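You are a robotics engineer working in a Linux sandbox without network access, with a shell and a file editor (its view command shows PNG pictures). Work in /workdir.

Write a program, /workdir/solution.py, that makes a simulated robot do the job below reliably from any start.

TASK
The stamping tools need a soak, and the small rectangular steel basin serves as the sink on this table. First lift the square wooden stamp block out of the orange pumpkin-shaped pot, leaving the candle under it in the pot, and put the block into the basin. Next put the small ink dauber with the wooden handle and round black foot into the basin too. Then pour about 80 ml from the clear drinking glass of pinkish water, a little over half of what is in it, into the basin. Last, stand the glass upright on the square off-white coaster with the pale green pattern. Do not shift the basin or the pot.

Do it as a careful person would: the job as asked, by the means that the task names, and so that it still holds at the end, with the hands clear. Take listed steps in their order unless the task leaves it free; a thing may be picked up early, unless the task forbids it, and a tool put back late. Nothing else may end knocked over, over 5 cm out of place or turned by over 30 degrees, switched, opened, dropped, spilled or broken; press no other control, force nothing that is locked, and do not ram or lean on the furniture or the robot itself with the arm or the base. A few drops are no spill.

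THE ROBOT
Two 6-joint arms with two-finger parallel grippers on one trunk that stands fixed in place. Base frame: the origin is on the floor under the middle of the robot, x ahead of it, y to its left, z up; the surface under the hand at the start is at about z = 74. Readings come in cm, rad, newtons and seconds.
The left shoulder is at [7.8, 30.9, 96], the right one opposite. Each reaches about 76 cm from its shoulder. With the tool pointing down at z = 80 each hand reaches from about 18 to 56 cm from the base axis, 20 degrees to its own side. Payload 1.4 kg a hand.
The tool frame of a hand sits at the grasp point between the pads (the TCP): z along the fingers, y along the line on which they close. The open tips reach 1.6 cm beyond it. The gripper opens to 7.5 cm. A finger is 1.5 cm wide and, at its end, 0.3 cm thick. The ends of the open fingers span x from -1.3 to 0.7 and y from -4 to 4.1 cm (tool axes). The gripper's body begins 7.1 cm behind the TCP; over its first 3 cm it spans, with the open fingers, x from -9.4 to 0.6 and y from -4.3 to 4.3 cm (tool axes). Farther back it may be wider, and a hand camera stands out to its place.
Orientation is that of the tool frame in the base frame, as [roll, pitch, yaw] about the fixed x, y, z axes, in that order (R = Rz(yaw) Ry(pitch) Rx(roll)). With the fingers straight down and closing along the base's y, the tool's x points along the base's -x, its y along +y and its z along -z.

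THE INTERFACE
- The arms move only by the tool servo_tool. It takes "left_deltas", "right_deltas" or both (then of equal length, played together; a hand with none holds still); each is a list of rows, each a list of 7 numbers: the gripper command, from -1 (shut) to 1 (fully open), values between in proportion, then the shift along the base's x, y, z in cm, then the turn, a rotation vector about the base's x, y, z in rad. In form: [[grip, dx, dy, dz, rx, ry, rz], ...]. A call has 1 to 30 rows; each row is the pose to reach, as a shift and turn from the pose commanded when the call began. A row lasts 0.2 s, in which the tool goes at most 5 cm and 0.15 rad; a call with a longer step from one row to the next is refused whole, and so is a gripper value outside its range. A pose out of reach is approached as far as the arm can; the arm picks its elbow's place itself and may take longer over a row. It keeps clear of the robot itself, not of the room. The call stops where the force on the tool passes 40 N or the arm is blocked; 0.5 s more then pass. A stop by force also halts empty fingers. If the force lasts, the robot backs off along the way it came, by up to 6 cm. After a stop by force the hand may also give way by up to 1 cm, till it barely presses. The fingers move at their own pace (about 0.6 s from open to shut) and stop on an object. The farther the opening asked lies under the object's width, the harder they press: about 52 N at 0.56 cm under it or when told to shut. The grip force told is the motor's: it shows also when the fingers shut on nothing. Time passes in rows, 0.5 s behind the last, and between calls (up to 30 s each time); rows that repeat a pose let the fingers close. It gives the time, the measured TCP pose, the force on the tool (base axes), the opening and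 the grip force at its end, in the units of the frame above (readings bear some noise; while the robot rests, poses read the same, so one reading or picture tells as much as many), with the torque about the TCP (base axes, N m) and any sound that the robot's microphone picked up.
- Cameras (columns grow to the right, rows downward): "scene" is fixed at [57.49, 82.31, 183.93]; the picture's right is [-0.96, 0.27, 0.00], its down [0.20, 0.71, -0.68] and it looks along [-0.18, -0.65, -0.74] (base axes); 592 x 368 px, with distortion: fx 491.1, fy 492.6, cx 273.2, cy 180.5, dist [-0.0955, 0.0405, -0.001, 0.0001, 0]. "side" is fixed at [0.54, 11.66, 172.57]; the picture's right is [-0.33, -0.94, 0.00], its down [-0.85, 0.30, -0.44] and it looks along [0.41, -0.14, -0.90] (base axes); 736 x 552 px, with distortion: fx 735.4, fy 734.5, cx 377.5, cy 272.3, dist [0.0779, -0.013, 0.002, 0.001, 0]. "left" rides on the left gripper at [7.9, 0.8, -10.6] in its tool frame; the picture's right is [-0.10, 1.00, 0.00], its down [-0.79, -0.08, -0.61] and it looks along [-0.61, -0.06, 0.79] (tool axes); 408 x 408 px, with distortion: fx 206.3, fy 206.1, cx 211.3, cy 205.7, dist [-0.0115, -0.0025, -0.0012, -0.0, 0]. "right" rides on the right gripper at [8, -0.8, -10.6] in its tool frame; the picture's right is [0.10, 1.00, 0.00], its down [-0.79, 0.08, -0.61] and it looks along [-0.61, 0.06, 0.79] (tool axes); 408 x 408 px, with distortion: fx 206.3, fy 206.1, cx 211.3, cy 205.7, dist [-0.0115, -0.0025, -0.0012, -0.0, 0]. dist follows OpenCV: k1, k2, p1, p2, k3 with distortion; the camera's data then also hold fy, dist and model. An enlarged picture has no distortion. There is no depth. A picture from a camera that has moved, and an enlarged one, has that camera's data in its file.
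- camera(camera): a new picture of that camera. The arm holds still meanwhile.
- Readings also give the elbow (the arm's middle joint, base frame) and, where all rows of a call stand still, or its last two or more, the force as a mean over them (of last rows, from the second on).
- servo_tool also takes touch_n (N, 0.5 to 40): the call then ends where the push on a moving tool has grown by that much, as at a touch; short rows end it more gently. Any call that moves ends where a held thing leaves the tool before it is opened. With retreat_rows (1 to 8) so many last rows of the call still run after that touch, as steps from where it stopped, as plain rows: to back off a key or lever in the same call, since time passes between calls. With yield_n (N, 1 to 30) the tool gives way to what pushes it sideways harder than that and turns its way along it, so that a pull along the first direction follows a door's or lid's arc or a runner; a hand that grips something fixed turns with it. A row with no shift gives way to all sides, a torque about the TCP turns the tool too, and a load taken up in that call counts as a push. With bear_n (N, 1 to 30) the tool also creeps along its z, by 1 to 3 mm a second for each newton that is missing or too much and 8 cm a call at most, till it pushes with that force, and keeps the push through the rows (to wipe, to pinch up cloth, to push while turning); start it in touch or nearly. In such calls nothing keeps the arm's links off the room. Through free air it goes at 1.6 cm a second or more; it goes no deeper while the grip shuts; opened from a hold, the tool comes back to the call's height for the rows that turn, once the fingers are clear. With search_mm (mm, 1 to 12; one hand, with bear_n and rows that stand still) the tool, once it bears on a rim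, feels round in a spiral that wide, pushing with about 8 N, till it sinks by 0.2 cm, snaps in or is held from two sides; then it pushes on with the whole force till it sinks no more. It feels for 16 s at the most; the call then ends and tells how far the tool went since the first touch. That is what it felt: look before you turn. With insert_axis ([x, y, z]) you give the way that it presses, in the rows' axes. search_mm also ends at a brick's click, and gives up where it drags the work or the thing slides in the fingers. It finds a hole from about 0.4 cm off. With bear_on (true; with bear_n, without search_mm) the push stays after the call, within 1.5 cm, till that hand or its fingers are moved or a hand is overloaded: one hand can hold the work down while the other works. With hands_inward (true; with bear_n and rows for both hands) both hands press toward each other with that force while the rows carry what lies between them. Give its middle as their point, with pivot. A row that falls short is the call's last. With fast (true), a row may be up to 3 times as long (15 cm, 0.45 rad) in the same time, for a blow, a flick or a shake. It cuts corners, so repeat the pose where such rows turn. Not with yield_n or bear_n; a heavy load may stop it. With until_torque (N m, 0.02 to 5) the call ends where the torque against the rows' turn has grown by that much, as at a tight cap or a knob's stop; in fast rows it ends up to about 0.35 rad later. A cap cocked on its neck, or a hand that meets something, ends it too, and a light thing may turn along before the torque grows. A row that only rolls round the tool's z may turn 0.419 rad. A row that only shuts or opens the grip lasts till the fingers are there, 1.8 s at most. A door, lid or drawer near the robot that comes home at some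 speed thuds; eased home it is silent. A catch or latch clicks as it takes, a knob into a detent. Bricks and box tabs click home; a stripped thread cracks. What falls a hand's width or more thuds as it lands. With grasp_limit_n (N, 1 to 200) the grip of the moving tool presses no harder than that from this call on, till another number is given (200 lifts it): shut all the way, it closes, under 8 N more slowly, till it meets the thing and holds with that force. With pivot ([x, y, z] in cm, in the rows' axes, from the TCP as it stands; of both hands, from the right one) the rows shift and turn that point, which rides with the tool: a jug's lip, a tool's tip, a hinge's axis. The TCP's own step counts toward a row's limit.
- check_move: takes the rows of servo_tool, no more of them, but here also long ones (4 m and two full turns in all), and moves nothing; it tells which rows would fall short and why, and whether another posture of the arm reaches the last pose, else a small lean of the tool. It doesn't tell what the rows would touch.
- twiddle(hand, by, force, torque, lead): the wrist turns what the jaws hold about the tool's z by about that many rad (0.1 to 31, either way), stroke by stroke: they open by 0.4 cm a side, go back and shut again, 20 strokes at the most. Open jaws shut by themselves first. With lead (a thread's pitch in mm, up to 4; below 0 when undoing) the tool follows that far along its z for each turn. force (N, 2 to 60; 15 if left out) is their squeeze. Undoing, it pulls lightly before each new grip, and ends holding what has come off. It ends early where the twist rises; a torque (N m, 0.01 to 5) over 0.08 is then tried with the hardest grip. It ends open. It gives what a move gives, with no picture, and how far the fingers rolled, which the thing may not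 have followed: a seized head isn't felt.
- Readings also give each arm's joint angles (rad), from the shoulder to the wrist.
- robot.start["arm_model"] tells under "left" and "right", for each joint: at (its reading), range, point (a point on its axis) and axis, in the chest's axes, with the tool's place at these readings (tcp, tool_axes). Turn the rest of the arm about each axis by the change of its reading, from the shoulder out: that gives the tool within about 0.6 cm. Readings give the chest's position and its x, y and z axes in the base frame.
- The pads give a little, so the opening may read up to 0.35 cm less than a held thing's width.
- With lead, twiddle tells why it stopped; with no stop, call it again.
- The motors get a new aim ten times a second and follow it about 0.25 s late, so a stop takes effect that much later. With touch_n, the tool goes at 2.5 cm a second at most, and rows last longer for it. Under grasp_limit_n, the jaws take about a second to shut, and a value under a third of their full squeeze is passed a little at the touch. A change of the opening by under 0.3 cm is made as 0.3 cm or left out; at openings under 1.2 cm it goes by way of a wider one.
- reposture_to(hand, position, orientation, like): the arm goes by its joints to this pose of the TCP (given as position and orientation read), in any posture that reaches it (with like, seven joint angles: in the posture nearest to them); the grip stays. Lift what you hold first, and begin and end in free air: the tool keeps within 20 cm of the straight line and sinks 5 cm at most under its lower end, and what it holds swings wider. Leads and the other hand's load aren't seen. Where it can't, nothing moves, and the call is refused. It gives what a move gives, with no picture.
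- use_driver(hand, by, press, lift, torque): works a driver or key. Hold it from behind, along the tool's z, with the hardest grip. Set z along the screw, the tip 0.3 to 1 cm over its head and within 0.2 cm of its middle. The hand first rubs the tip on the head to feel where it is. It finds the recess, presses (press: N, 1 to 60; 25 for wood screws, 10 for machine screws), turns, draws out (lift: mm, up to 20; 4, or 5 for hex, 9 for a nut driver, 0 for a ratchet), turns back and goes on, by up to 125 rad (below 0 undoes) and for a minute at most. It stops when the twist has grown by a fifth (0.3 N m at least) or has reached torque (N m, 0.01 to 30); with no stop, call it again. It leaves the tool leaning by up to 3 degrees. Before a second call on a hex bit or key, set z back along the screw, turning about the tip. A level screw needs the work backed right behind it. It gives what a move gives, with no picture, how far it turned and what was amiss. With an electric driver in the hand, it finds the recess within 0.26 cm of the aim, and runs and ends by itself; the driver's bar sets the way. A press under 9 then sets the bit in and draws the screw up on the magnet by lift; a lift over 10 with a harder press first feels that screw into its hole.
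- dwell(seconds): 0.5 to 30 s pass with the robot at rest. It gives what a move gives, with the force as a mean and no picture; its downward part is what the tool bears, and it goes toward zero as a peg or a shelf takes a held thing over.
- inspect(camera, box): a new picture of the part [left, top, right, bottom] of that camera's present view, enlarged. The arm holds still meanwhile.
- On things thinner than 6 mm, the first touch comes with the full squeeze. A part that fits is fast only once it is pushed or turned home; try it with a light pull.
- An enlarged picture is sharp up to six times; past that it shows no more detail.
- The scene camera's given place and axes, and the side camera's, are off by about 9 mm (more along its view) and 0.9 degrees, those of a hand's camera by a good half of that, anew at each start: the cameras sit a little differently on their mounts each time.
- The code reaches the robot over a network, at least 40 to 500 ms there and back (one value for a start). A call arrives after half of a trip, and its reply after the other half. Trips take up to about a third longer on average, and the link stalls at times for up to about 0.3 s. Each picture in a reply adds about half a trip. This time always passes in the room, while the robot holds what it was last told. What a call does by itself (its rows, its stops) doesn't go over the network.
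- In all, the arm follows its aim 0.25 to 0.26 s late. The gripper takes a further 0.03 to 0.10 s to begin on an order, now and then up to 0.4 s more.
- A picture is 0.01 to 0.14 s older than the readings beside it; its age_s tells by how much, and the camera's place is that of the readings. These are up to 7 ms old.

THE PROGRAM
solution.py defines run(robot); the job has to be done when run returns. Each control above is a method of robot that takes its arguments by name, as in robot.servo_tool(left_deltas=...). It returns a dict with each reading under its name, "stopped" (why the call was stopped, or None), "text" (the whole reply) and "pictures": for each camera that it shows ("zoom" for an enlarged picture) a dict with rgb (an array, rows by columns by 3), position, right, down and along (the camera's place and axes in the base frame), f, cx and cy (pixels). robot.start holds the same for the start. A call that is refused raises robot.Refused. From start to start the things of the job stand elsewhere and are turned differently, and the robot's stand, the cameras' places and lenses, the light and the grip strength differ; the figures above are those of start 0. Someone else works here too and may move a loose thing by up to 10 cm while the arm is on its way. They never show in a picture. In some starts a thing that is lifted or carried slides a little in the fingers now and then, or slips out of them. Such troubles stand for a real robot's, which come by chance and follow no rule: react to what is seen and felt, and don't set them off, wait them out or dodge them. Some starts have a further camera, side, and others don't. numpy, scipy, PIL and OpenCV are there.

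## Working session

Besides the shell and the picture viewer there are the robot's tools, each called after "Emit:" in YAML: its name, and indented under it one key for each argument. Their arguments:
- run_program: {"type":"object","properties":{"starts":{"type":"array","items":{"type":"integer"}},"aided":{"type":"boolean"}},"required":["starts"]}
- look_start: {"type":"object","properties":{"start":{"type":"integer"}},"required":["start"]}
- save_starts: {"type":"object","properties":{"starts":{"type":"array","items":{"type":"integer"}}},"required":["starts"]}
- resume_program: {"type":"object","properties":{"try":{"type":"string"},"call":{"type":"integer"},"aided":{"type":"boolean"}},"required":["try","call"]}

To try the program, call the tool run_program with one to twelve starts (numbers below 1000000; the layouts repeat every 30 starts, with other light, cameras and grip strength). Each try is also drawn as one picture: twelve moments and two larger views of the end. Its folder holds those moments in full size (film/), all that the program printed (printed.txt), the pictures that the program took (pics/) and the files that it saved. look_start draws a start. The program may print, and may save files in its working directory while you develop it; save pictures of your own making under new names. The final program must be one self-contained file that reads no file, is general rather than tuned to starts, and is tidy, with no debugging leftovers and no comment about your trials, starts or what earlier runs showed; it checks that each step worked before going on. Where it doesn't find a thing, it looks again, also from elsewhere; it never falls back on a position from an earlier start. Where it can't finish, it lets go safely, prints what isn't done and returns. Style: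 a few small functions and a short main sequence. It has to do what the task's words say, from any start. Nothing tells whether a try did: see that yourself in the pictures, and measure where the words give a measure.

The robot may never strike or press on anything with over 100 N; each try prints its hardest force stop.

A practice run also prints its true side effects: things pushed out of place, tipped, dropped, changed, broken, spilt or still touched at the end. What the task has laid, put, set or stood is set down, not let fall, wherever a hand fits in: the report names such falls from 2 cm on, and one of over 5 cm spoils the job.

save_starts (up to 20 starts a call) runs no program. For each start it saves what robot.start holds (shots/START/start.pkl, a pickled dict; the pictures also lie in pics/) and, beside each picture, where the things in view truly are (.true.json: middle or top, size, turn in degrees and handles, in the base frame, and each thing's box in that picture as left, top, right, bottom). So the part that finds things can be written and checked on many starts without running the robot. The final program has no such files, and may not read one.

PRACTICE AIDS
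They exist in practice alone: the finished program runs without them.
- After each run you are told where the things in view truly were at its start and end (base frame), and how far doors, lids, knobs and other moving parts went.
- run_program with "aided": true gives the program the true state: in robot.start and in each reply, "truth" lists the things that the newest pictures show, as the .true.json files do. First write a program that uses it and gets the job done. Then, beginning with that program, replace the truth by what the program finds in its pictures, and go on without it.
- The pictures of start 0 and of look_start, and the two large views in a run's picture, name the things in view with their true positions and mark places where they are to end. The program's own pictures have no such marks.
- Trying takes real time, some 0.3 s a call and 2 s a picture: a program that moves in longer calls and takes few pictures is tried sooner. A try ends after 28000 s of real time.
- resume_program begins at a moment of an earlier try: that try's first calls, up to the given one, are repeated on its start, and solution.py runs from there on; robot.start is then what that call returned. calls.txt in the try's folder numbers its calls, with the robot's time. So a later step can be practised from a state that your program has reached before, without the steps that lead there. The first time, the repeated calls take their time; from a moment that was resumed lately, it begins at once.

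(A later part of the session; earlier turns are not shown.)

```bash
cd /workdir; ls; wc -l src/*.py; cat src/10_geometry.py; cat src/20_vision.py
```

```text
a1.py
a2.py
a3.py
a4.py
a5.py
a6.py
b1.py
b2.py
b3.py
b4.py
b5.py
b6.py
b7.py
base.py
c1.py
dev.py
e1.py
e2.py
e3.py
kin.py
mont.py
pics
runs
shots
show.py
solution.py
src
start0
tab.py
v
   96 src/10_geometry.py
  272 src/20_vision.py
  152 src/30_world.py
  204 src/40_plan.py
  724 total
from collections import namedtuple

import cv2
import numpy as np
from scipy import ndimage
from scipy.spatial.transform import Rotation

TABLE = 74.0
UP = np.array([0.0, 0.0, 1.0])


class Trouble(Exception):
    """A step that could not be done."""


# ---------------------------------------------------------------- poses
# A pose is a 4 x 4 matrix (cm); all of these also work on stacks of poses.

def xyz(x, y, z):
    return np.stack(np.broadcast_arrays(x, y, z), -1).astype(float)


def unit(vectors):
    return vectors / (np.linalg.norm(vectors, axis=-1, keepdims=True) + 1e-9)


def pose(at=(0, 0, 0), turn=(0, 0, 0)):
    at, turn = np.broadcast_arrays(np.asarray(at, float), np.asarray(turn, float))
    out = np.zeros(at.shape[:-1] + (4, 4))
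    out[..., :3, :3] = Rotation.from_rotvec(turn.reshape(-1, 3).copy()).as_matrix().reshape(at.shape + (3,))
    out[..., :3, 3], out[..., 3, 3] = at, 1
    return out


def yawed(at, degrees):
    return pose(at, xyz(0, 0, np.radians(degrees)))


def tool_pose(at, heading, pitch):
    """Fingers down, raised by pitch towards heading (degrees), closing along a level line."""
    return yawed(at, heading) @ pose(turn=xyz(0, np.pi - np.radians(pitch), 0))


def spot(frame):
    return frame[..., :3, 3]


def yaw_of(frame):
    return np.degrees(np.arctan2(frame[..., 1, 0], frame[..., 0, 0]))


def tilt_of(frame):
    return np.degrees(np.arccos(np.clip(frame[..., 2, 2], -1, 1)))


def turn_between(a, b):
    return Rotation.from_matrix(b[:3, :3] @ a[:3, :3].T).as_rotvec()


def carried(frame, points):
    return points @ np.swapaxes(frame[..., :3, :3], -1, -2) + frame[..., None, :3, 3]


def inverse(frame):
    return np.linalg.inv(frame)


def choices(*axes):
    """Every combination of the values, one array for each axis."""
    return [grid.ravel() for grid in np.meshgrid(*axes, indexing="ij")]


def arc(radius, z, start=0, end=350, count=36):
    angle = np.radians(np.linspace(start, end, count))
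    return xyz(radius * np.cos(angle), radius * np.sin(angle), z)


def line(a, b, count=8):
    return np.linspace(a, b, count, dtype=float)


def sides(half_x, half_y, corner, z, count=10):
    """The four straight sides of a rounded rectangle, anticlockwise."""
    x, y = half_x - corner, half_y - corner
    return [line((half_x, -y, z), (half_x, y, z), count), line((x, half_y, z), (-x, half_y, z), count),
            line((-half_x, y, z), (-half_x, -y, z), count), line((-x, -half_y, z), (x, -half_y, z), count)]


def rounded(half_x, half_y, corner, z, count=64):
    """Evenly spaced points round a rounded rectangle, anticlockwise."""
    ring = np.concatenate([arc(corner, z, 90 * k, 90 * k + 90, 6) + (x * (half_x - corner), y * (half_y - corner), 0)
                           for k, (x, y) in enumerate([(1, 1), (-1, 1), (-1, -1), (1, -1), (1, 1)])])[:25]
    way = np.r_[0, np.cumsum(np.linalg.norm(np.diff(ring, axis=0), axis=1))]
    return np.column_stack([np.interp(np.linspace(0, way[-1], count, endpoint=False), way, part) for part in ring.T])


# ---------------------------------------------------------------- seeing
# A thing is found by laying its outline over a picture and scoring the contrast along it. Each test
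# gets the log colours just inside, on and just outside the outline.

def soft(value, scale):
    return value / (np.abs(value) + scale)


def warmth(colour):
    return colour[..., 0] - colour[..., 2]


def pinkness(colour):
    return colour[..., 0] + colour[..., 2] - 2 * colour[..., 1]


def any_edge(inside, on, outside):
    return soft(np.maximum(np.abs(inside - outside).max(-1) - 0.08, 0), 0.3)


def dark_line(inside, on, outside):
    return soft(np.maximum((np.minimum(inside, outside) - on).mean(-1), -0.03), 0.15)


def bright_line(inside, on, outside):
    return soft(np.maximum((on - np.maximum(inside, outside)).mean(-1), -0.03), 0.08)


def dark_inside(inside, on, outside):
    return soft((outside - inside).mean(-1), 0.5)


def dark_foot(inside, on, outside):
    return soft((outside - on).mean(-1), 0.2)


def steel_inside(inside, on, outside):
    return soft((outside - inside).mean(-1), 0.25) * (warmth(inside) < 0.6)


def steel_outside(inside, on, outside):
    return steel_inside(outside, on, inside)


def wood_inside(inside, on, outside):
    return soft(warmth(inside) - warmth(outside), 0.3)


def cream_inside(inside, on, outside):
    return soft(warmth(inside) - warmth(outside), 0.04) * (np.abs(inside - outside).max(-1) < 0.45)


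def pink_inside(inside, on, outside):
    return soft(pinkness(inside - outside), 0.06) * (np.abs(warmth(inside - outside)) < 0.3)


ALL, NEAR, FAR = 0, 1, -1


class Outline:
    """Anticlockwise curves on a thing, each with its test and the side of the thing on which it counts."""

    def __init__(self, detail, *parts):
        curves = [curve for _, _, group in parts for curve in group]
        counts = [sum(map(len, group)) for _, _, group in parts]
        self.detail, self.tests, self.ends = detail, [part[0] for part in parts], np.cumsum(counts)[:-1]
        self.side = np.repeat([part[1] for part in parts], counts)
        self.points = np.concatenate(curves)
        self.along = unit(np.concatenate([np.gradient(curve, axis=0) for curve in curves]))
        self.middle = xyz(0, 0, self.points[:, 2].mean())


def mirrored(*curves):
    return [*curves] + [curve[::-1] * (1, -1, 1) for curve in curves]


def flower(z):
    angle = np.linspace(0, 2 * np.pi, 40, endpoint=False)
    radius = 1.08 + 0.57 * np.abs(np.cos(2.5 * angle)) ** 0.85
    return xyz(radius * np.cos(angle), radius * np.sin(angle), z)


OPEN_FINGERS = Outline(0.1, (dark_inside, ALL, mirrored(
    line((0.6, 4.55, -1.0), (0.6, 4.09, 1.2)), line((0.6, 4.03, 1.5), (0.6, 3.89, 1.5), 3),
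    line((0.4, 3.85, 1.4), (-1.1, 3.85, 1.3), 5), line((-1.5, 3.85, 1.0), (-3.4, 3.85, -1.0)))))
TABLE_EDGE = Outline(0.6, (steel_outside, ALL, [line((0, 20, 0), (0, -35, 0), 40)]))
# A thing's frame lies in the middle of its foot; round things face the camera with their x.
OUTLINES = {
    "pot": Outline(0.45, (dark_inside, ALL, [arc(6.2, 11.4)])),
    "block": Outline(0.14, (any_edge, FAR, [rounded(1.97, 1.97, 0.25, 2.3, 56)]), (dark_line, ALL, [flower(2.4)]),
                     (dark_line, NEAR, sides(1.9, 1.9, 0.3, 0.15))),
    "dauber": Outline(0.15, (wood_inside, ALL, mirrored(line((0, 0.86, 3.6), (0, 1.15, 5.9)), arc(1.65, 1.25, 85, 130, 5),
                                                        line((0, 1.05, 6.2), (0, 0.62, 6.9), 3), arc(0.55, 7, 130, 175, 3))),
                      (any_edge, ALL, [arc(1.7, 0.65, -65, 65, 9)]), (dark_inside, ALL, [arc(1.7, 0, -65, 65, 9)])),
    "basin": Outline(0.17, (bright_line, NEAR, [rounded(7.38, 4.88, 1.2, 6)]), (steel_inside, FAR, [rounded(7.33, 4.83, 1.2, 6)]),
                     (dark_foot, NEAR, [rounded(7.5, 5, 1.3, 0.1, 32)]),
                     (steel_outside, FAR, [rounded(6.7, 4.2, 1.0, 2.1, 16)])),
    "glass": Outline(0.16, (dark_line, ALL, [arc(3.85, 9.1, 0, 354, 60)]), (pink_inside, ALL, [arc(3.5, 1.0, -75, 75, 20)])),
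    "coaster": Outline(0.2, (cream_inside, ALL, sides(4.76, 4.76, 0.4, 0.5))),
}
# Colours as ranges of brightness, warmth and pinkness against the table's (natural logs), and the
# share of a patch that should show them.
BARE = ((-0.45, -0.05, -0.04), (0.15, 0.04, 0.04), 0.55)
STEEL = ((-1.4, -0.13, -0.06), (0.25, 0.08, 0.06), 0.8)
SHADED_STEEL = ((-1.7, -0.15, -0.07), (-0.12, 0.25, 0.07), 0.55)
ORANGE = ((-1.6, 1.0, -2.5), (0.4, 3.5, 0), 0.8)
WOOD = ((-1.3, 0.3, -0.3), (0.2, 0.95, 0.02), 0.8)
PINK = ((-1.0, -0.06, 0.03), (-0.02, 0.3, 0.3), 0.6)
CREAM = ((-0.15, 0.035, -0.05), (0.35, 0.17, 0.035), 0.8)
PATCHES = {
    "pot": [(arc(7.4, 10.1, count=16), ORANGE)],
    "block": [(arc(0.55, 2.4, count=6), WOOD)],
    "dauber": [(line((0, 0, 1.8), (0, 0, 6.5)), WOOD), (arc(2.6, 3.5, 60, 300, 12) * (1.8, 1, 1), BARE)],
    "basin": [(rounded(5.5, 3, 0.8, 6, 16), STEEL), (rounded(12, 9.5, 2, 1, 16), BARE), (rounded(6.7, 4.2, 1, 5.6, 16), SHADED_STEEL)],
    "glass": [(np.concatenate([arc(3.5, z, -55, 55, 6) for z in (1.4, 2.1)]), PINK)],
    "coaster": [(rounded(3.9, 3.9, 0.4, 0.6, 16), CREAM), (rounded(5.9, 5.9, 1, 0, 16), BARE)],
}
HULLS = {
    "pot": np.concatenate([arc(9.2, 5, count=12), arc(7, 11.6, count=12)]),
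    "block": np.concatenate([side for z in (0, 2.4) for side in sides(2, 2, 0, z, 3)]),
    "dauber": np.concatenate([arc(radius, z, 0, 330, 12) for radius, z in ((1.7, 0), (1.7, 1.3), (1.15, 6), (0.6, 7))]),
    "basin": np.concatenate([rounded(7.5, 5, 1.2, z, 24) for z in (0, 6)]),
    "glass": np.concatenate([arc(3.95, z, 0, 340, 18) for z in (0, 3, 6, 9.2)]),
    "coaster": rounded(4.8, 4.8, 0.1, 0.6, 24),
}
SYMMETRY = {"block": 360, "basin": 180, "coaster": 90}
GRAIN = {"pot": 1.0, "block": 0.35, "dauber": 0.5, "basin": 0.9, "glass": 0.5, "coaster": 1.0}
FINGER = np.array([(0.7, 0, 1.6), (0.7, 0.3, 1.6), (-1.1, 0, 1.5), (0.7, 0.9, -1), (-3.4, 0, -1),
                   (-9.4, 0, -4), (0.7, 0, -7), (0.7, 2.5, -7), (0.7, 2.4, -5)])


def sample(image, pixels, border=cv2.BORDER_CONSTANT):
    flat = pixels.reshape(-1, pixels.shape[-2], 2).astype(np.float32)
    parts = [cv2.remap(image, flat[k:k + 30000], None, cv2.INTER_LINEAR, borderMode=border)
             for k in range(0, len(flat), 30000)]
    return np.concatenate(parts).reshape(pixels.shape[:-1] + image.shape[2:])


class View:
    """One picture with its camera."""

    def __init__(self, picture):
        self.lens = np.array([[picture["f"], 0, picture["cx"]],
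                              [0, picture.get("fy", picture["f"]), picture["cy"]], [0, 0, 1]])
        self.rgb = np.ascontiguousarray(picture["rgb"])
        if picture.get("dist") is not None:
            self.rgb = cv2.undistort(self.rgb, self.lens, np.asarray(picture["dist"], float))
        self.camera = pose(picture["position"])
        self.camera[:3, :3] = np.column_stack([picture["right"], picture["down"], picture["along"]])
        self.free = np.ones(self.rgb.shape[:2], np.float32)
        self.blurred = {}
        self.white = None

    def pixels(self, points, frame=np.eye(4)):
        seen = carried(inverse(self.camera) @ frame, points) @ self.lens.T
        return (seen[..., :2] / np.maximum(seen[..., 2:], 0.5)).astype(np.float32)

    def scale(self, point):
        """Pixels to the centimetre at that point."""
        return self.lens[0, 0] / np.linalg.norm(point - spot(self.camera))

    def hide(self, points, frame):
        hull = cv2.convexHull(np.round(self.pixels(points, frame)).astype(np.int32))
        cv2.fillConvexPoly(self.free, hull, 0)
        cv2.polylines(self.free, [hull], True, 0, round(self.lens[0, 0] / 40))

    def hide_hand(self, tool, width):
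        for side in (1, -1):
            self.hide((FINGER + (0, width / 2, 0)) * (1, side, 1), tool)
        self.hide(xyz(*choices([-9.4, 0.6], [-9, 9], [-5.5, -10])), tool)

    def colours(self, pixels, blur):
        blur = round(blur * 4) / 4
        if blur not in self.blurred:
            self.blurred[blur] = np.log(cv2.GaussianBlur(self.rgb.astype(np.float32), (0, 0), blur) + 10)
        return sample(self.blurred[blur], pixels, cv2.BORDER_REPLICATE)

    def shows(self, points, frames):
        return sample(self.free, self.pixels(points, frames)).mean(-1)

    def table_colour(self, otherwise):
        pixels = self.pixels(xyz(*choices(np.arange(33, 64), np.arange(-46, 36), TABLE)))
        found = self.colours(pixels, 1)[sample(self.free, pixels) > 0.5]
        found = found[np.abs(warmth(found)) < 0.4]
        if len(found) < 30:
            return otherwise
        return np.median(found[found[:, 1] > np.percentile(found[:, 1], 85) - 0.35], 0)

    def likeness(self, patches, frames):
        """From 0 to 1, how far the patches show their colours at each of the frames."""
        result = 1.0
        for points, (low, high, share) in patches:
            pixels = self.pixels(points, frames)
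            colour, free = self.colours(pixels, 1) - self.white, sample(self.free, pixels)
            tone = xyz(colour[..., 1], warmth(colour), pinkness(colour))
            hits = (((tone > low) & (tone < high)).all(-1) * free).sum(-1)
            result = result * np.minimum(hits / np.maximum(free.sum(-1), 0.5 * len(points)) / share, 1)
        return result

    def trace(self, outline, frames):
        """The outline's pixels at each of the frames, their outward directions, and how far each counts."""
        on = self.pixels(outline.points, frames)
        out = unit((self.pixels(outline.points + 0.1 * outline.along, frames) - on)[..., ::-1] * np.float32([-1, 1]))
        sight = unit(spot(inverse(frames) @ self.camera)[:, None] - outline.points)
        faces = (sight * np.cross(outline.along, UP)).sum(-1) - 0.12
        return on, out, np.where(outline.side == ALL, 1, np.clip(0.5 + 10 * outline.side * faces, 0, 1))

    def contrast(self, outline, on, out, reach, offsets):
        """The tests' results across the outline; offsets and reach are in pixels."""
        across = on[..., None, :] + np.float32(offsets)[:, None] * out[..., None, :]
        lead = round(reach / (offsets[1] - offsets[0]))
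        found = [test(part[..., :-2 * lead, :], part[..., lead:-lead, :], part[..., 2 * lead:, :])
                 for test, part in zip(outline.tests, np.split(self.colours(across, 0.45 * reach), outline.ends, 1))]
        return np.concatenate(found, 1) * sample(self.free, across[..., lead:-lead, :])

    def score(self, outline, frames, reach):
        """How well the outline lies on the picture at each of the frames, up to 1."""
        on, out, weight = self.trace(outline, frames)
        found = ndimage.uniform_filter1d(self.contrast(outline, on, out, reach, [-reach, 0, reach])[..., 0], 3)
        shown = np.maximum((weight * sample(self.free, on)).sum(-1), 0.75 * weight.sum(-1))
        return (weight * found * (2 - found)).sum(-1) / shown


def refine(view, outline, frames, shift, turn=(2, 2, 5), rounds=16):
    """Draws each of the frames to the nearest edges that pass the tests; gives the frames and their scores."""
    sight = spot(inverse(frames) @ view.camera) - outline.middle
    scale = view.lens[0, 0] / np.median(np.linalg.norm(sight, axis=1))
    reach = max(1.4, outline.detail * scale)
    stretch = shift * np.eye(3) + 0.02 * sight[:, :, None] * unit(sight)[:, None]

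    def moved(steps):
        shifts = np.einsum("...ij,...j->...i", stretch, steps[..., :3])
        return frames @ pose(outline.middle + shifts, steps[..., 3:] * np.radians(turn)) @ pose(-outline.middle)

    steps = np.zeros((len(frames), 6))
    for spread in np.geomspace(max(shift * scale, reach), 0.6 * reach, rounds):
        on, out, weight = view.trace(outline, moved(steps))
        count = int(5 * spread / reach) + 3
        offsets = np.arange(-count, count + 1) * reach / 2
        pull = np.maximum(view.contrast(outline, on, out, reach, offsets), 0) ** 3 * np.exp(-(offsets[2:-2] / spread) ** 2 / 2)
        miss = pull @ offsets[2:-2] / (pull.sum(-1) + 1e-9)
        weight = weight * soft(pull.sum(-1), 0.02) / (spread ** 2 + miss ** 2)
        slope = ((view.pixels(outline.points, moved(steps + 0.1 * np.eye(6)[:, None])) - on) * out).sum(-1) / 0.1
        normal = np.einsum("ibp,bp,jbp->bij", slope, weight, slope) + np.eye(6)
        steps += 1.3 * np.linalg.solve(normal, (np.einsum("ibp,bp->bi", slope, weight * miss) - steps)[..., None])[..., 0]
    return moved(steps), view.score(outline, moved(steps), reach) - 0.002 * (steps ** 2).sum(1)


def facing(view, at):
    towards = spot(view.camera) - at
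    return yawed(at, np.degrees(np.arctan2(towards[..., 1], towards[..., 0])))


def search(view, name, area, height, keep=30):
    """The best fit of a thing that stands at this height somewhere in the area, with its score."""
    grain, outline = GRAIN[name], OUTLINES[name]
    x, y, yaw = choices(np.arange(*area[0], grain), np.arange(*area[1], grain), np.arange(0, SYMMETRY.get(name, 1), 10))
    at = xyz(x, y, height)
    frames = yawed(at, yaw) if name in SYMMETRY else facing(view, at)
    alike = view.likeness(PATCHES[name], frames)
    likely = np.argsort(-alike)[:min(12000, max(keep, np.sum(alike > 0.4)))]
    frames, at, yaw = frames[likely], at[likely], yaw[likely]
    scores = alike[likely] * view.score(outline, frames, max(1.5, 0.75 * grain * view.scale(at.mean(0))))
    starts = []
    for _ in range(keep):
        starts.append(np.argmax(scores))
        scores[(np.linalg.norm(at - at[starts[-1]], axis=1) < 1.2 * grain) & (np.abs(yaw - yaw[starts[-1]]) < 15)] = -1
    frames, scores = refine(view, outline, frames[starts], 0.7 * grain)
    scores = scores * view.likeness(PATCHES[name], frames)
    return frames[np.argmax(scores)], scores.max()
```

```bash
cd /workdir; cat src/30_world.py; cat src/40_plan.py
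```

```text
# ---------------------------------------------------------------- where things are

HANDS = ("left", "right")
EYES = (*HANDS, "side", "scene")
WHOLE_TABLE = np.array([(28, 74), (-50, 38)])
CANDLE_TOP, BASIN_FLOOR = TABLE + 7.5, TABLE + 0.7
PERIOD = {"block": 90, "basin": 180, "coaster": 90}
# The least score of a find, and how well it tells distance (as a share of it), tilt and turn (degrees).
SIGHTING = {"pot": (0.45, 0.025, 999, 999), "dauber": (0.5, 0.025, 999, 999), "coaster": (0.5, 0.012, 999, 1.5),
            "basin": (0.42, 0.008, 1.5, 1), "glass": (0.24, 0.015, 999, 999), "block": (0.55, 0.02, 999, 2)}


def spreads(shift, rise, tilt, spin):
    return np.diag(np.square([shift, shift, rise, *np.radians([tilt, tilt, spin])]))


class World:
    """A Kalman filter over the poses of the things and over the errors of the hands and cameras."""

    def __init__(self):
        self.fix, self.at, self.edge = {eye: pose() for eye in EYES}, {}, 28.0
        self.slots = {name: np.arange(6) + 6 * k for k, name in enumerate([*EYES, *OUTLINES])}
        self.cover = np.zeros((6 * len(self.slots),) * 2)
        for eye in EYES:
            self.loosen(eye, spreads(0.7, 0.7, 3, 3) if eye in HANDS else spreads(0.7, 1.2, 0.7, 0.7))

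    def loosen(self, name, spread):
        self.cover[np.ix_(self.slots[name], self.slots[name])] += spread

    def put(self, name, frame, doubt):
        self.at[name] = yawed(spot(frame), yaw_of(frame))
        self.cover[self.slots[name]] = self.cover[:, self.slots[name]] = 0
        self.loosen(name, spreads(doubt, 0.1, 0, 5 * doubt))

    def height(self, name):
        return spot(self.at[name])[2] if name in self.at else CANDLE_TOP if name == "block" else TABLE

    def aim(self, view):
        view.camera = view.read @ self.fix[view.eye] @ view.mount

    def misfit(self, name, seen, view):
        """How a sighting differs from the expected one, the slope of that over all errors, and its weight."""
        middle, period = pose(OUTLINES[name].middle), PERIOD.get(name, 1)
        seen = seen @ yawed((0, 0, 0), period * round((yaw_of(self.at[name]) - yaw_of(seen)) / period)) @ middle
        sight = spot(inverse(seen) @ view.camera)

        def gap(step):
            camera = view.read @ self.fix[view.eye] @ pose(step[:3], step[3:6]) @ view.mount
            miss = inverse(seen) @ view.camera @ inverse(camera) @ self.at[name] @ pose(step[6:9], step[9:]) @ middle
            return np.r_[spot(miss), turn_between(pose(), miss)]

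        miss, slope = gap(np.zeros(12)), np.zeros((6, len(self.cover)))
        slope[:, np.r_[self.slots[view.eye], self.slots[name]]] = np.transpose([gap(1e-4 * e) - miss for e in np.eye(12)]) / 1e-4
        _, share, tilt, spin = SIGHTING[name]
        pixel = np.linalg.norm(sight) / view.lens[0, 0]
        blur = 0.05 + (0.6 + 0.8 * (name in ("pot", "dauber"))) * pixel
        noise = spreads(blur, blur, tilt * (1 + 6 * pixel), spin * (1 + 6 * pixel))
        noise[:3, :3] += (share + 0.05 * pixel) ** 2 * np.outer(sight, sight)
        return miss, slope, inverse(slope @ self.cover @ slope.T + noise)

    def expects(self, name, seen, view):
        if name not in self.at:
            return False
        miss, _, weight = self.misfit(name, seen, view)
        return miss @ weight @ miss < 36

    def take_in(self, name, seen, view):
        if not self.expects(name, seen, view):
            self.put(name, yawed(xyz(*spot(seen)[:2], self.height(name)), yaw_of(seen)), 10)
        miss, slope, weight = self.misfit(name, seen, view)
        gain = self.cover @ slope.T @ weight
        self.cover -= gain @ slope @ self.cover
        for poses in (self.fix, self.at):
            for key in poses:
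                step = -(gain @ miss)[self.slots[key]]
                poses[key] = poses[key] @ pose(step[:3], step[3:])
        self.aim(view)


def around(frame, reach):
    return spot(frame)[:2, None] + (-reach, reach)


class Eye:
    """A camera, with the way in which it finds things and brings the world up to date."""

    def __init__(self, robot, world, name):
        self.robot, self.world, self.name = robot, world, name
        self.told = self.mount = pose()
        self.white = np.log(np.full(3, 190.0))

    def mask(self, view):
        """A fixed camera has nothing of its own in the way."""

    def view_of(self, picture):
        view = View(picture)
        view.eye, view.read, view.mount = self.name, view.camera @ inverse(self.told), self.mount
        self.world.aim(view)
        self.mask(view)
        return view

    def view(self):
        view = self.view_of(self.robot.camera(camera=self.name)["pictures"][self.name])
        view.white = self.white = view.table_colour(self.white)
        return view

    def zoom(self, view, points):
        """An enlarged picture of these points."""
        pixels, size = view.pixels(points), np.array(view.rgb.shape[1::-1])
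        half = np.minimum(size * max(0.12, 0.68 * (np.ptp(pixels, axis=0) / size).max()), size / 2)
        middle = np.clip((pixels.min(0) + pixels.max(0)) / 2, half, size - half)
        box = [int(edge) for edge in (*(middle - half), *(middle + half))]
        close = self.view_of(self.robot.inspect(camera=self.name, box=box)["pictures"]["zoom"])
        rays = xyz(*choices(*np.linspace((20, 20), size - 20, 15).T), 1) @ inverse(close.lens).T
        spots = carried(close.camera, 30 * rays)
        close.white = view.white + np.median(close.colours(close.pixels(spots), 1) - view.colours(view.pixels(spots), 1), 0)
        return close

    def confirm(self, view, name, frame):
        close = self.zoom(view, carried(frame, HULLS[name]))
        frame, score = search(close, name, around(frame, 3), self.world.height(name))
        if score > SIGHTING[name][0]:
            self.world.take_in(name, frame, close)
            self.world.aim(view)
        return score > SIGHTING[name][0]

    def find(self, view, name, wanted):
        """Seeks a thing where it should be, and a wanted one ever farther off; tells whether it was found."""
        world, least = self.world, SIGHTING[name][0]
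        areas = [around(world.at[name], reach) for reach in (4, 14)] if name in world.at else []
        for area in areas + [WHOLE_TABLE] if wanted else areas[:1]:
            frame, score = search(view, name, area, world.height(name))
            if wanted and score > 0.55 * least and self.confirm(view, name, frame):
                return True
            if score > 1.1 * least and world.expects(name, frame, view):
                world.take_in(name, frame, view)
                return True
        return False

    def look(self, *wanted):
        """Takes a picture; gives those of the wanted things that it shows."""
        view, at = self.view(), self.world.at
        others = [name for name in at if name not in wanted and view.shows(OUTLINES[name].points, at[name]) > 0.95]
        return [name for name in [*others, *wanted] if self.find(view, name, name in wanted) and name in wanted]

    def find_table_edge(self):
        view, xs = self.view(), np.arange(38, 20, -0.25)
        scores = np.max([view.score(TABLE_EDGE, yawed(xyz(xs, 0, TABLE), yaw), 3) for yaw in np.arange(-4, 4.1, 0.5)], 0)
        if scores.max() > 0.4:
            self.world.edge = xs[np.argmax(scores > 0.8 * scores.max())] - 0.3


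# ---------------------------------------------------------------- planning
# Poses are chosen from many candidates by a risk that grows as a joint nears its end or as the hand
# or its load nears something in the room.

# Things as upright solids: half length, half width, rounding and height.
SOLIDS = [("pot", 0, 0, 9.2, 9), ("pot", 0, 0, 7.8, 11.6), ("basin", 6.3, 3.8, 1.2, 6), ("glass", 0, 0, 4, 9.2),
          ("dauber", 0, 0, 1.7, 1.3), ("dauber", 0, 0, 1.2, 7), ("block", 1.8, 1.8, 0.2, 2.4)]
HOLLOWS = {"pot": [(0, 0, 5.9, 11.6)], "basin": [(6.2, 3.7, 1.1, 6), (5.9, 3.4, 1.0, 2.2)]}
# A finger from tip to root: z, its front and back x, and its thickness.
FINGER_CUTS = [(1.6, 0.7, -1, 0.3), (0.8, 0.7, -1.7, 0.4), (0, 0.7, -2.3, 0.5), (-1, 0.7, -3.4, 0.7), (-2, 0.8, -4.7, 1.05),
               (-3, 0.9, -6, 1.4), (-4, 1, -9.4, 1.8), (-5, 1, -9.4, 2.1), (-6.5, 1.1, -9.4, 2.2)]
# The gripper's body and its camera as balls: middle and radius.
BODY = np.array([(x, y, -8.6, 1.5) for x in (-0.7, -8) for y in (-3, 3)]
                + [(-4.4, 0, -13, 3.5), (8, 0, -10.6, 2.4), (4, 0, -12.5, 2.2)])


def arm_shape(hand, tools):
    """For read tool poses: how far (rad) the joints are from their ends, and the middles of the wrist's motors."""
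    x, z = tools[..., :3, 0], tools[..., :3, 2]
    wrist = spot(tools) - 16.66 * z - 4.4 * x
    arm = wrist - (6, 30 if hand == "left" else -30, 96)
    out = unit(arm * (1, 1, 0))
    pitch = np.arctan2((z * out).sum(-1), -z[..., 2])[..., None]
    link, across = np.sin(pitch) * out - np.cos(pitch) * UP, np.cos(pitch) * out + np.sin(pitch) * UP
    ahead, rise = ((arm - 7.38 * link) * out).sum(-1) - 2, (arm - 7.38 * link)[..., 2]
    stretch = np.hypot(ahead, rise)
    bend = np.arccos(np.clip((stretch ** 2 - 26.4 ** 2 - 25.22 ** 2) / (2 * 26.4 * 25.22), -1, 1))
    shoulder = np.arctan2(ahead, rise) - np.arctan2(25.22 * np.sin(bend), 26.4 + 25.22 * np.cos(bend))
    flex = np.pi - pitch[..., 0] - shoulder - bend - 0.24
    sway = np.arcsin(np.clip((z * np.cross(UP, out)).sum(-1), -1, 1))
    roll = np.arccos(np.clip(-(across * x).sum(-1), -1, 1))
    room = np.min([(50.8 - stretch) / 12, 2.5 - bend, 1.53 - np.abs(flex), 1.3 - np.abs(sway), 2.05 - roll,
                   shoulder + 0.9, (ahead - 6) / 20], 0)
    return room, np.stack([wrist, wrist - 7.38 * link, wrist + 6 * across, wrist + 10.5 * across], -2)


def finger_points(width):
    points = np.array([(x, width / 2 + thick, z) for z, front, back, thick in FINGER_CUTS
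                       for x in (front, (front + back) / 2, back)])
    return np.concatenate([points, points * (1, -1, 1)])


def gaps(world, points, skip=(), inside=None):
    """How far the points are from each obstacle; with inside, they must keep within that thing's hollow."""
    x, y, z = points[..., 0] - world.edge, points[..., 1], points[..., 2]
    shelves = np.maximum(30 - x + np.clip(0.2 * (118 - z), 0, 1.5), 108.8 - z)
    boxes = np.max([36 - x, z - 91.5, -10 - y], 0)
    found = [z - TABLE + 3, shelves, boxes, np.maximum(41.5 - x, z - 84), np.maximum(points[..., 0] - 15, z - 92)]
    solids = [(name, 1, *size) for name, *size in SOLIDS if name in world.at and name not in (*skip, inside)]
    for name, sign, half_x, half_y, radius, top in solids + [(inside, -1, *size) for size in HOLLOWS.get(inside, [])]:
        local = (points - spot(world.at[name])) @ world.at[name][:3, :3]
        beyond = np.abs(local[..., :2]) - (half_x, half_y)
        level = np.linalg.norm(np.maximum(beyond, 0), axis=-1) + np.minimum(beyond.max(-1), 0) - radius
        found.append(np.maximum(sign * level, local[..., 2] - top))
    return np.array(found)


def risk(arm, tools, width, load=None, skip=(), inside=None, margin=0.6):
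    """About 1 for a pose that just keeps its margins, and far more for one that doesn't."""
    room, motors = arm_shape(arm.name, tools @ inverse(arm.world.fix[arm.name]))
    points = finger_points(width)
    if load:
        points, skip = np.concatenate([points, carried(load[1], HULLS[load[0]])]), (*skip, load[0])
    fingers = gaps(arm.world, carried(tools, points), skip, inside).min(-1)
    body = gaps(arm.world, np.concatenate([carried(tools, BODY[:, :3]), motors], -2), skip) - np.r_[BODY[:, 3], [3.4] * 4]
    clear = np.concatenate([fingers, body.min(-1)])
    return steep((margin - clear) / (0.2 + margin / 4)).sum(0) + steep((0.07 - room) / 0.045)


def steep(value):
    return np.exp(np.minimum(value, 4)) * np.maximum(value - 3, 1)


def raised(tools, height, back=0):
    """The poses moved up, and back along their heading."""
    ahead = np.cross(tools[..., :3, 1], UP)
    return pose(np.asarray(height, float)[..., None] * UP - np.asarray(back, float)[..., None] * unit(ahead)) @ tools


def between(start, end, shares):
    shares = np.asarray(shares)[:, None]
    frames = pose(turn=shares * turn_between(start, end)) @ start
    frames[:, :3, 3] = spot(start) + shares * (spot(end) - spot(start))
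    return frames


def route(arm, goal):
    """Waypoints to the goal: across at the height and the distance from the robot that are safest."""
    start, best = arm.tool, []
    for top, pull, side in zip(*choices([0, 88, 91, 94, 97, 101, 105], [0, 4, 9, 15], [-8, 0, 8])):
        vias = [pose((-pull, side, max(top - spot(end)[2], 0))) @ end for end in (start, goal)]
        legs = list(zip([start, *vias], [*vias, goal]))
        tools = np.concatenate([between(a, b, np.arange(1, count + 1) / count) for (a, b), count in zip(legs, (5, 14, 5))])
        length = sum(np.linalg.norm(spot(b) - spot(a)) for a, b in legs)
        best.append((risk(arm, tools[:-1], arm.width, arm.load, margin=1.8).sum() + 0.04 * length, len(best), vias))
    return [*min(best)[2], goal]


def viewpoint(arm, name, goal):
    """A pose near the goal from which the hand's camera has the thing in full view."""
    up, back, side = choices(np.arange(2, 21, 2), np.arange(0, 19, 3), np.arange(-9, 10, 3))
    tools = raised(goal, up, back) @ pose(xyz(0, side, 0))
    blank = arm.blank_view()
    shown = blank.shows(1.15 * HULLS[name], inverse(tools) @ arm.world.at[name])
    cost = risk(arm, tools, arm.width, arm.load, margin=2.2) + 12 * (1 - shown) + 0.06 * np.linalg.norm([up, back, side], axis=0)
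    return tools[np.argmin(cost)]


# For each thing: the height at which it is held, the spot on the pads, the opening to come in with,
# the widths that tell it is held, and how far above it the hand takes its last look.
Grip = namedtuple("Grip", "height pad opening widths hover")
GRIPS = {"block": Grip(1.8, (-0.3, 0, 0.7), 5.8, (3.4, 4.6), 4.0),
         "dauber": Grip(6.0, (-0.3, 0, 0.7), 4.8, (1.5, 2.7), 3.5),
         "glass": Grip(8.2, (0, 0, 0), 3.6, (0.2, 1.8), 4.0)}
HEADINGS = np.arange(-110, 111, 10.0)
LIP = np.array([3.9, 0, 9.2])


def hold(name, pitch, side=0):
    """The thing's pose in the tool frame; the glass is pinched by the wall on that side of it."""
    grip = GRIPS[name]
    at = xyz(abs(side) * (pitch - 35) / 40, 3.8 * side, grip.height)
    return inverse(tool_pose(at, 0, pitch) @ pose(np.negative(grip.pad)))


def cheapest(costs, *options):
    best = np.argmin(costs)
    return (costs[best], *(option[best] for option in options))


def awkward(arm, tools):
    """A slight preference for headings along the arm."""
    along = unit((spot(tools) - (6, 30 if arm.name == "left" else -30, 0)) * (1, 1, 0))
    return 0.5 * (1 - (np.cross(tools[..., :3, 1], UP) * along).sum(-1))


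def within(world, name, vessel):
    if name not in world.at or vessel not in world.at:
        return False
    local = np.abs(spot(inverse(world.at[vessel]) @ world.at[name]))
    return bool(np.hypot(*local[:2]) < 6 if vessel == "pot" else local[0] < 7 and local[1] < 4.5)


def plan_pick(arm, name, held):
    world, grip = arm.world, GRIPS[name]
    headings = yaw_of(world.at[name]) + np.arange(0, 360, 90) if name == "block" else HEADINGS
    tools = yawed(spot(world.at[name]), headings) @ inverse(held)
    inside = "pot" if within(world, name, "pot") else None
    costs = sum(risk(arm, raised(tools, up), grip.opening, skip=[name], inside=inside) for up in (0, grip.hover))
    return cheapest(costs + awkward(arm, tools), tools)


def plan_into_basin(arm, name, held):
    """The block goes near the middle and the dauber towards a corner, out of the water's way."""
    u, v, heading = choices(np.arange(-4.5, 4.6, 1.5 if name == "block" else 0.9), np.arange(-2, 2.1, 1), HEADINGS)
    at = carried(arm.world.at["basin"], xyz(u, v, BASIN_FLOOR - TABLE))
    tools, width = yawed(at, heading) @ inverse(held), GRIPS[name].widths[1]
    costs = sum(risk(arm, raised(tools, up), width, (name, held), inside="basin") for up in (0, 7))
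    return cheapest(costs + awkward(arm, tools) + (0 if name == "block" else 1.2 - 0.6 * np.abs(v)), tools)


def plan_onto_coaster(arm, held):
    tools = yawed(spot(arm.world.at["coaster"]) + 0.6 * UP, HEADINGS) @ inverse(held)
    costs = sum(risk(arm, raised(tools, up), GRIPS["glass"].opening, ("glass", held)) for up in (0, 4))
    return cheapest(costs + awkward(arm, tools), tools)


def pouring(spout, turn, tilt, held):
    """The tool pose that tips the glass along the spout's x, its lip above the spout and its lowest edge level with it."""
    lift = pose(xyz(0, 0, LIP[2] * np.cos(np.radians(tilt))), xyz(0, np.radians(tilt), 0))
    return spout @ lift @ pose(-LIP) @ yawed((0, 0, 0), turn) @ inverse(held)


def plan_pour(arm, held):
    """Water creeps back along the glass, so all of its underside has to be over the basin."""
    world, side = arm.world, np.sign(spot(inverse(held))[1])
    way, skew, v, turn, low = choices([0, 180], np.arange(-30, 31, 10), [-1, 0, 1], side * np.arange(30, 151, 12), [7.5, 9])
    spouts = world.at["basin"] @ yawed((0, 0, 0), way) @ yawed(xyz(0, v, low), skew) @ pose((3.4, 0, 0))
    drips = carried(spouts, line((2, 0, 0), (-8.7, 0, 0), 12))
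    margin = ((7.3, 4.8) - np.abs(carried(inverse(world.at["basin"]), drips)[..., :2])).min((1, 2))
    costs = 2 * steep((1.3 - margin) / 0.5) + 0.1 * low + 0.003 * np.abs(np.abs(turn) - 90)
    if within(world, "dauber", "basin"):
        costs += steep((1.8 - np.linalg.norm((drips - spot(world.at["dauber"]))[..., :2], axis=-1).min(1)) / 0.6)
    for tilt in (0, 30, 55, 72):
        costs += risk(arm, pouring(spouts, turn, tilt, held), 1, ("glass", held), margin=0.9)
    return cheapest(costs, spouts, turn)


def choose_grip(arms, name):
    """The arm and the hold with which the thing is best taken and then brought where it must go."""
    options = []
    for arm in arms:
        for pitch, side in zip(*choices(np.arange(10, 66, 5), [-1, 1] if name == "glass" else [0])):
            held = hold(name, pitch, side)
            cost = plan_pick(arm, name, held)[0] + 0.02 * abs(pitch - 30)
            if cost < min([300, *(option[0] for option in options)]):
                cost += (plan_pour(arm, held)[0] + plan_onto_coaster(arm, held)[0] if side
                         else plan_into_basin(arm, name, held)[0])
                options.append((cost, len(options), arm, held))
    if not options:
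        raise Trouble(f"the {name} is out of reach")
    return min(options)[2:]
```

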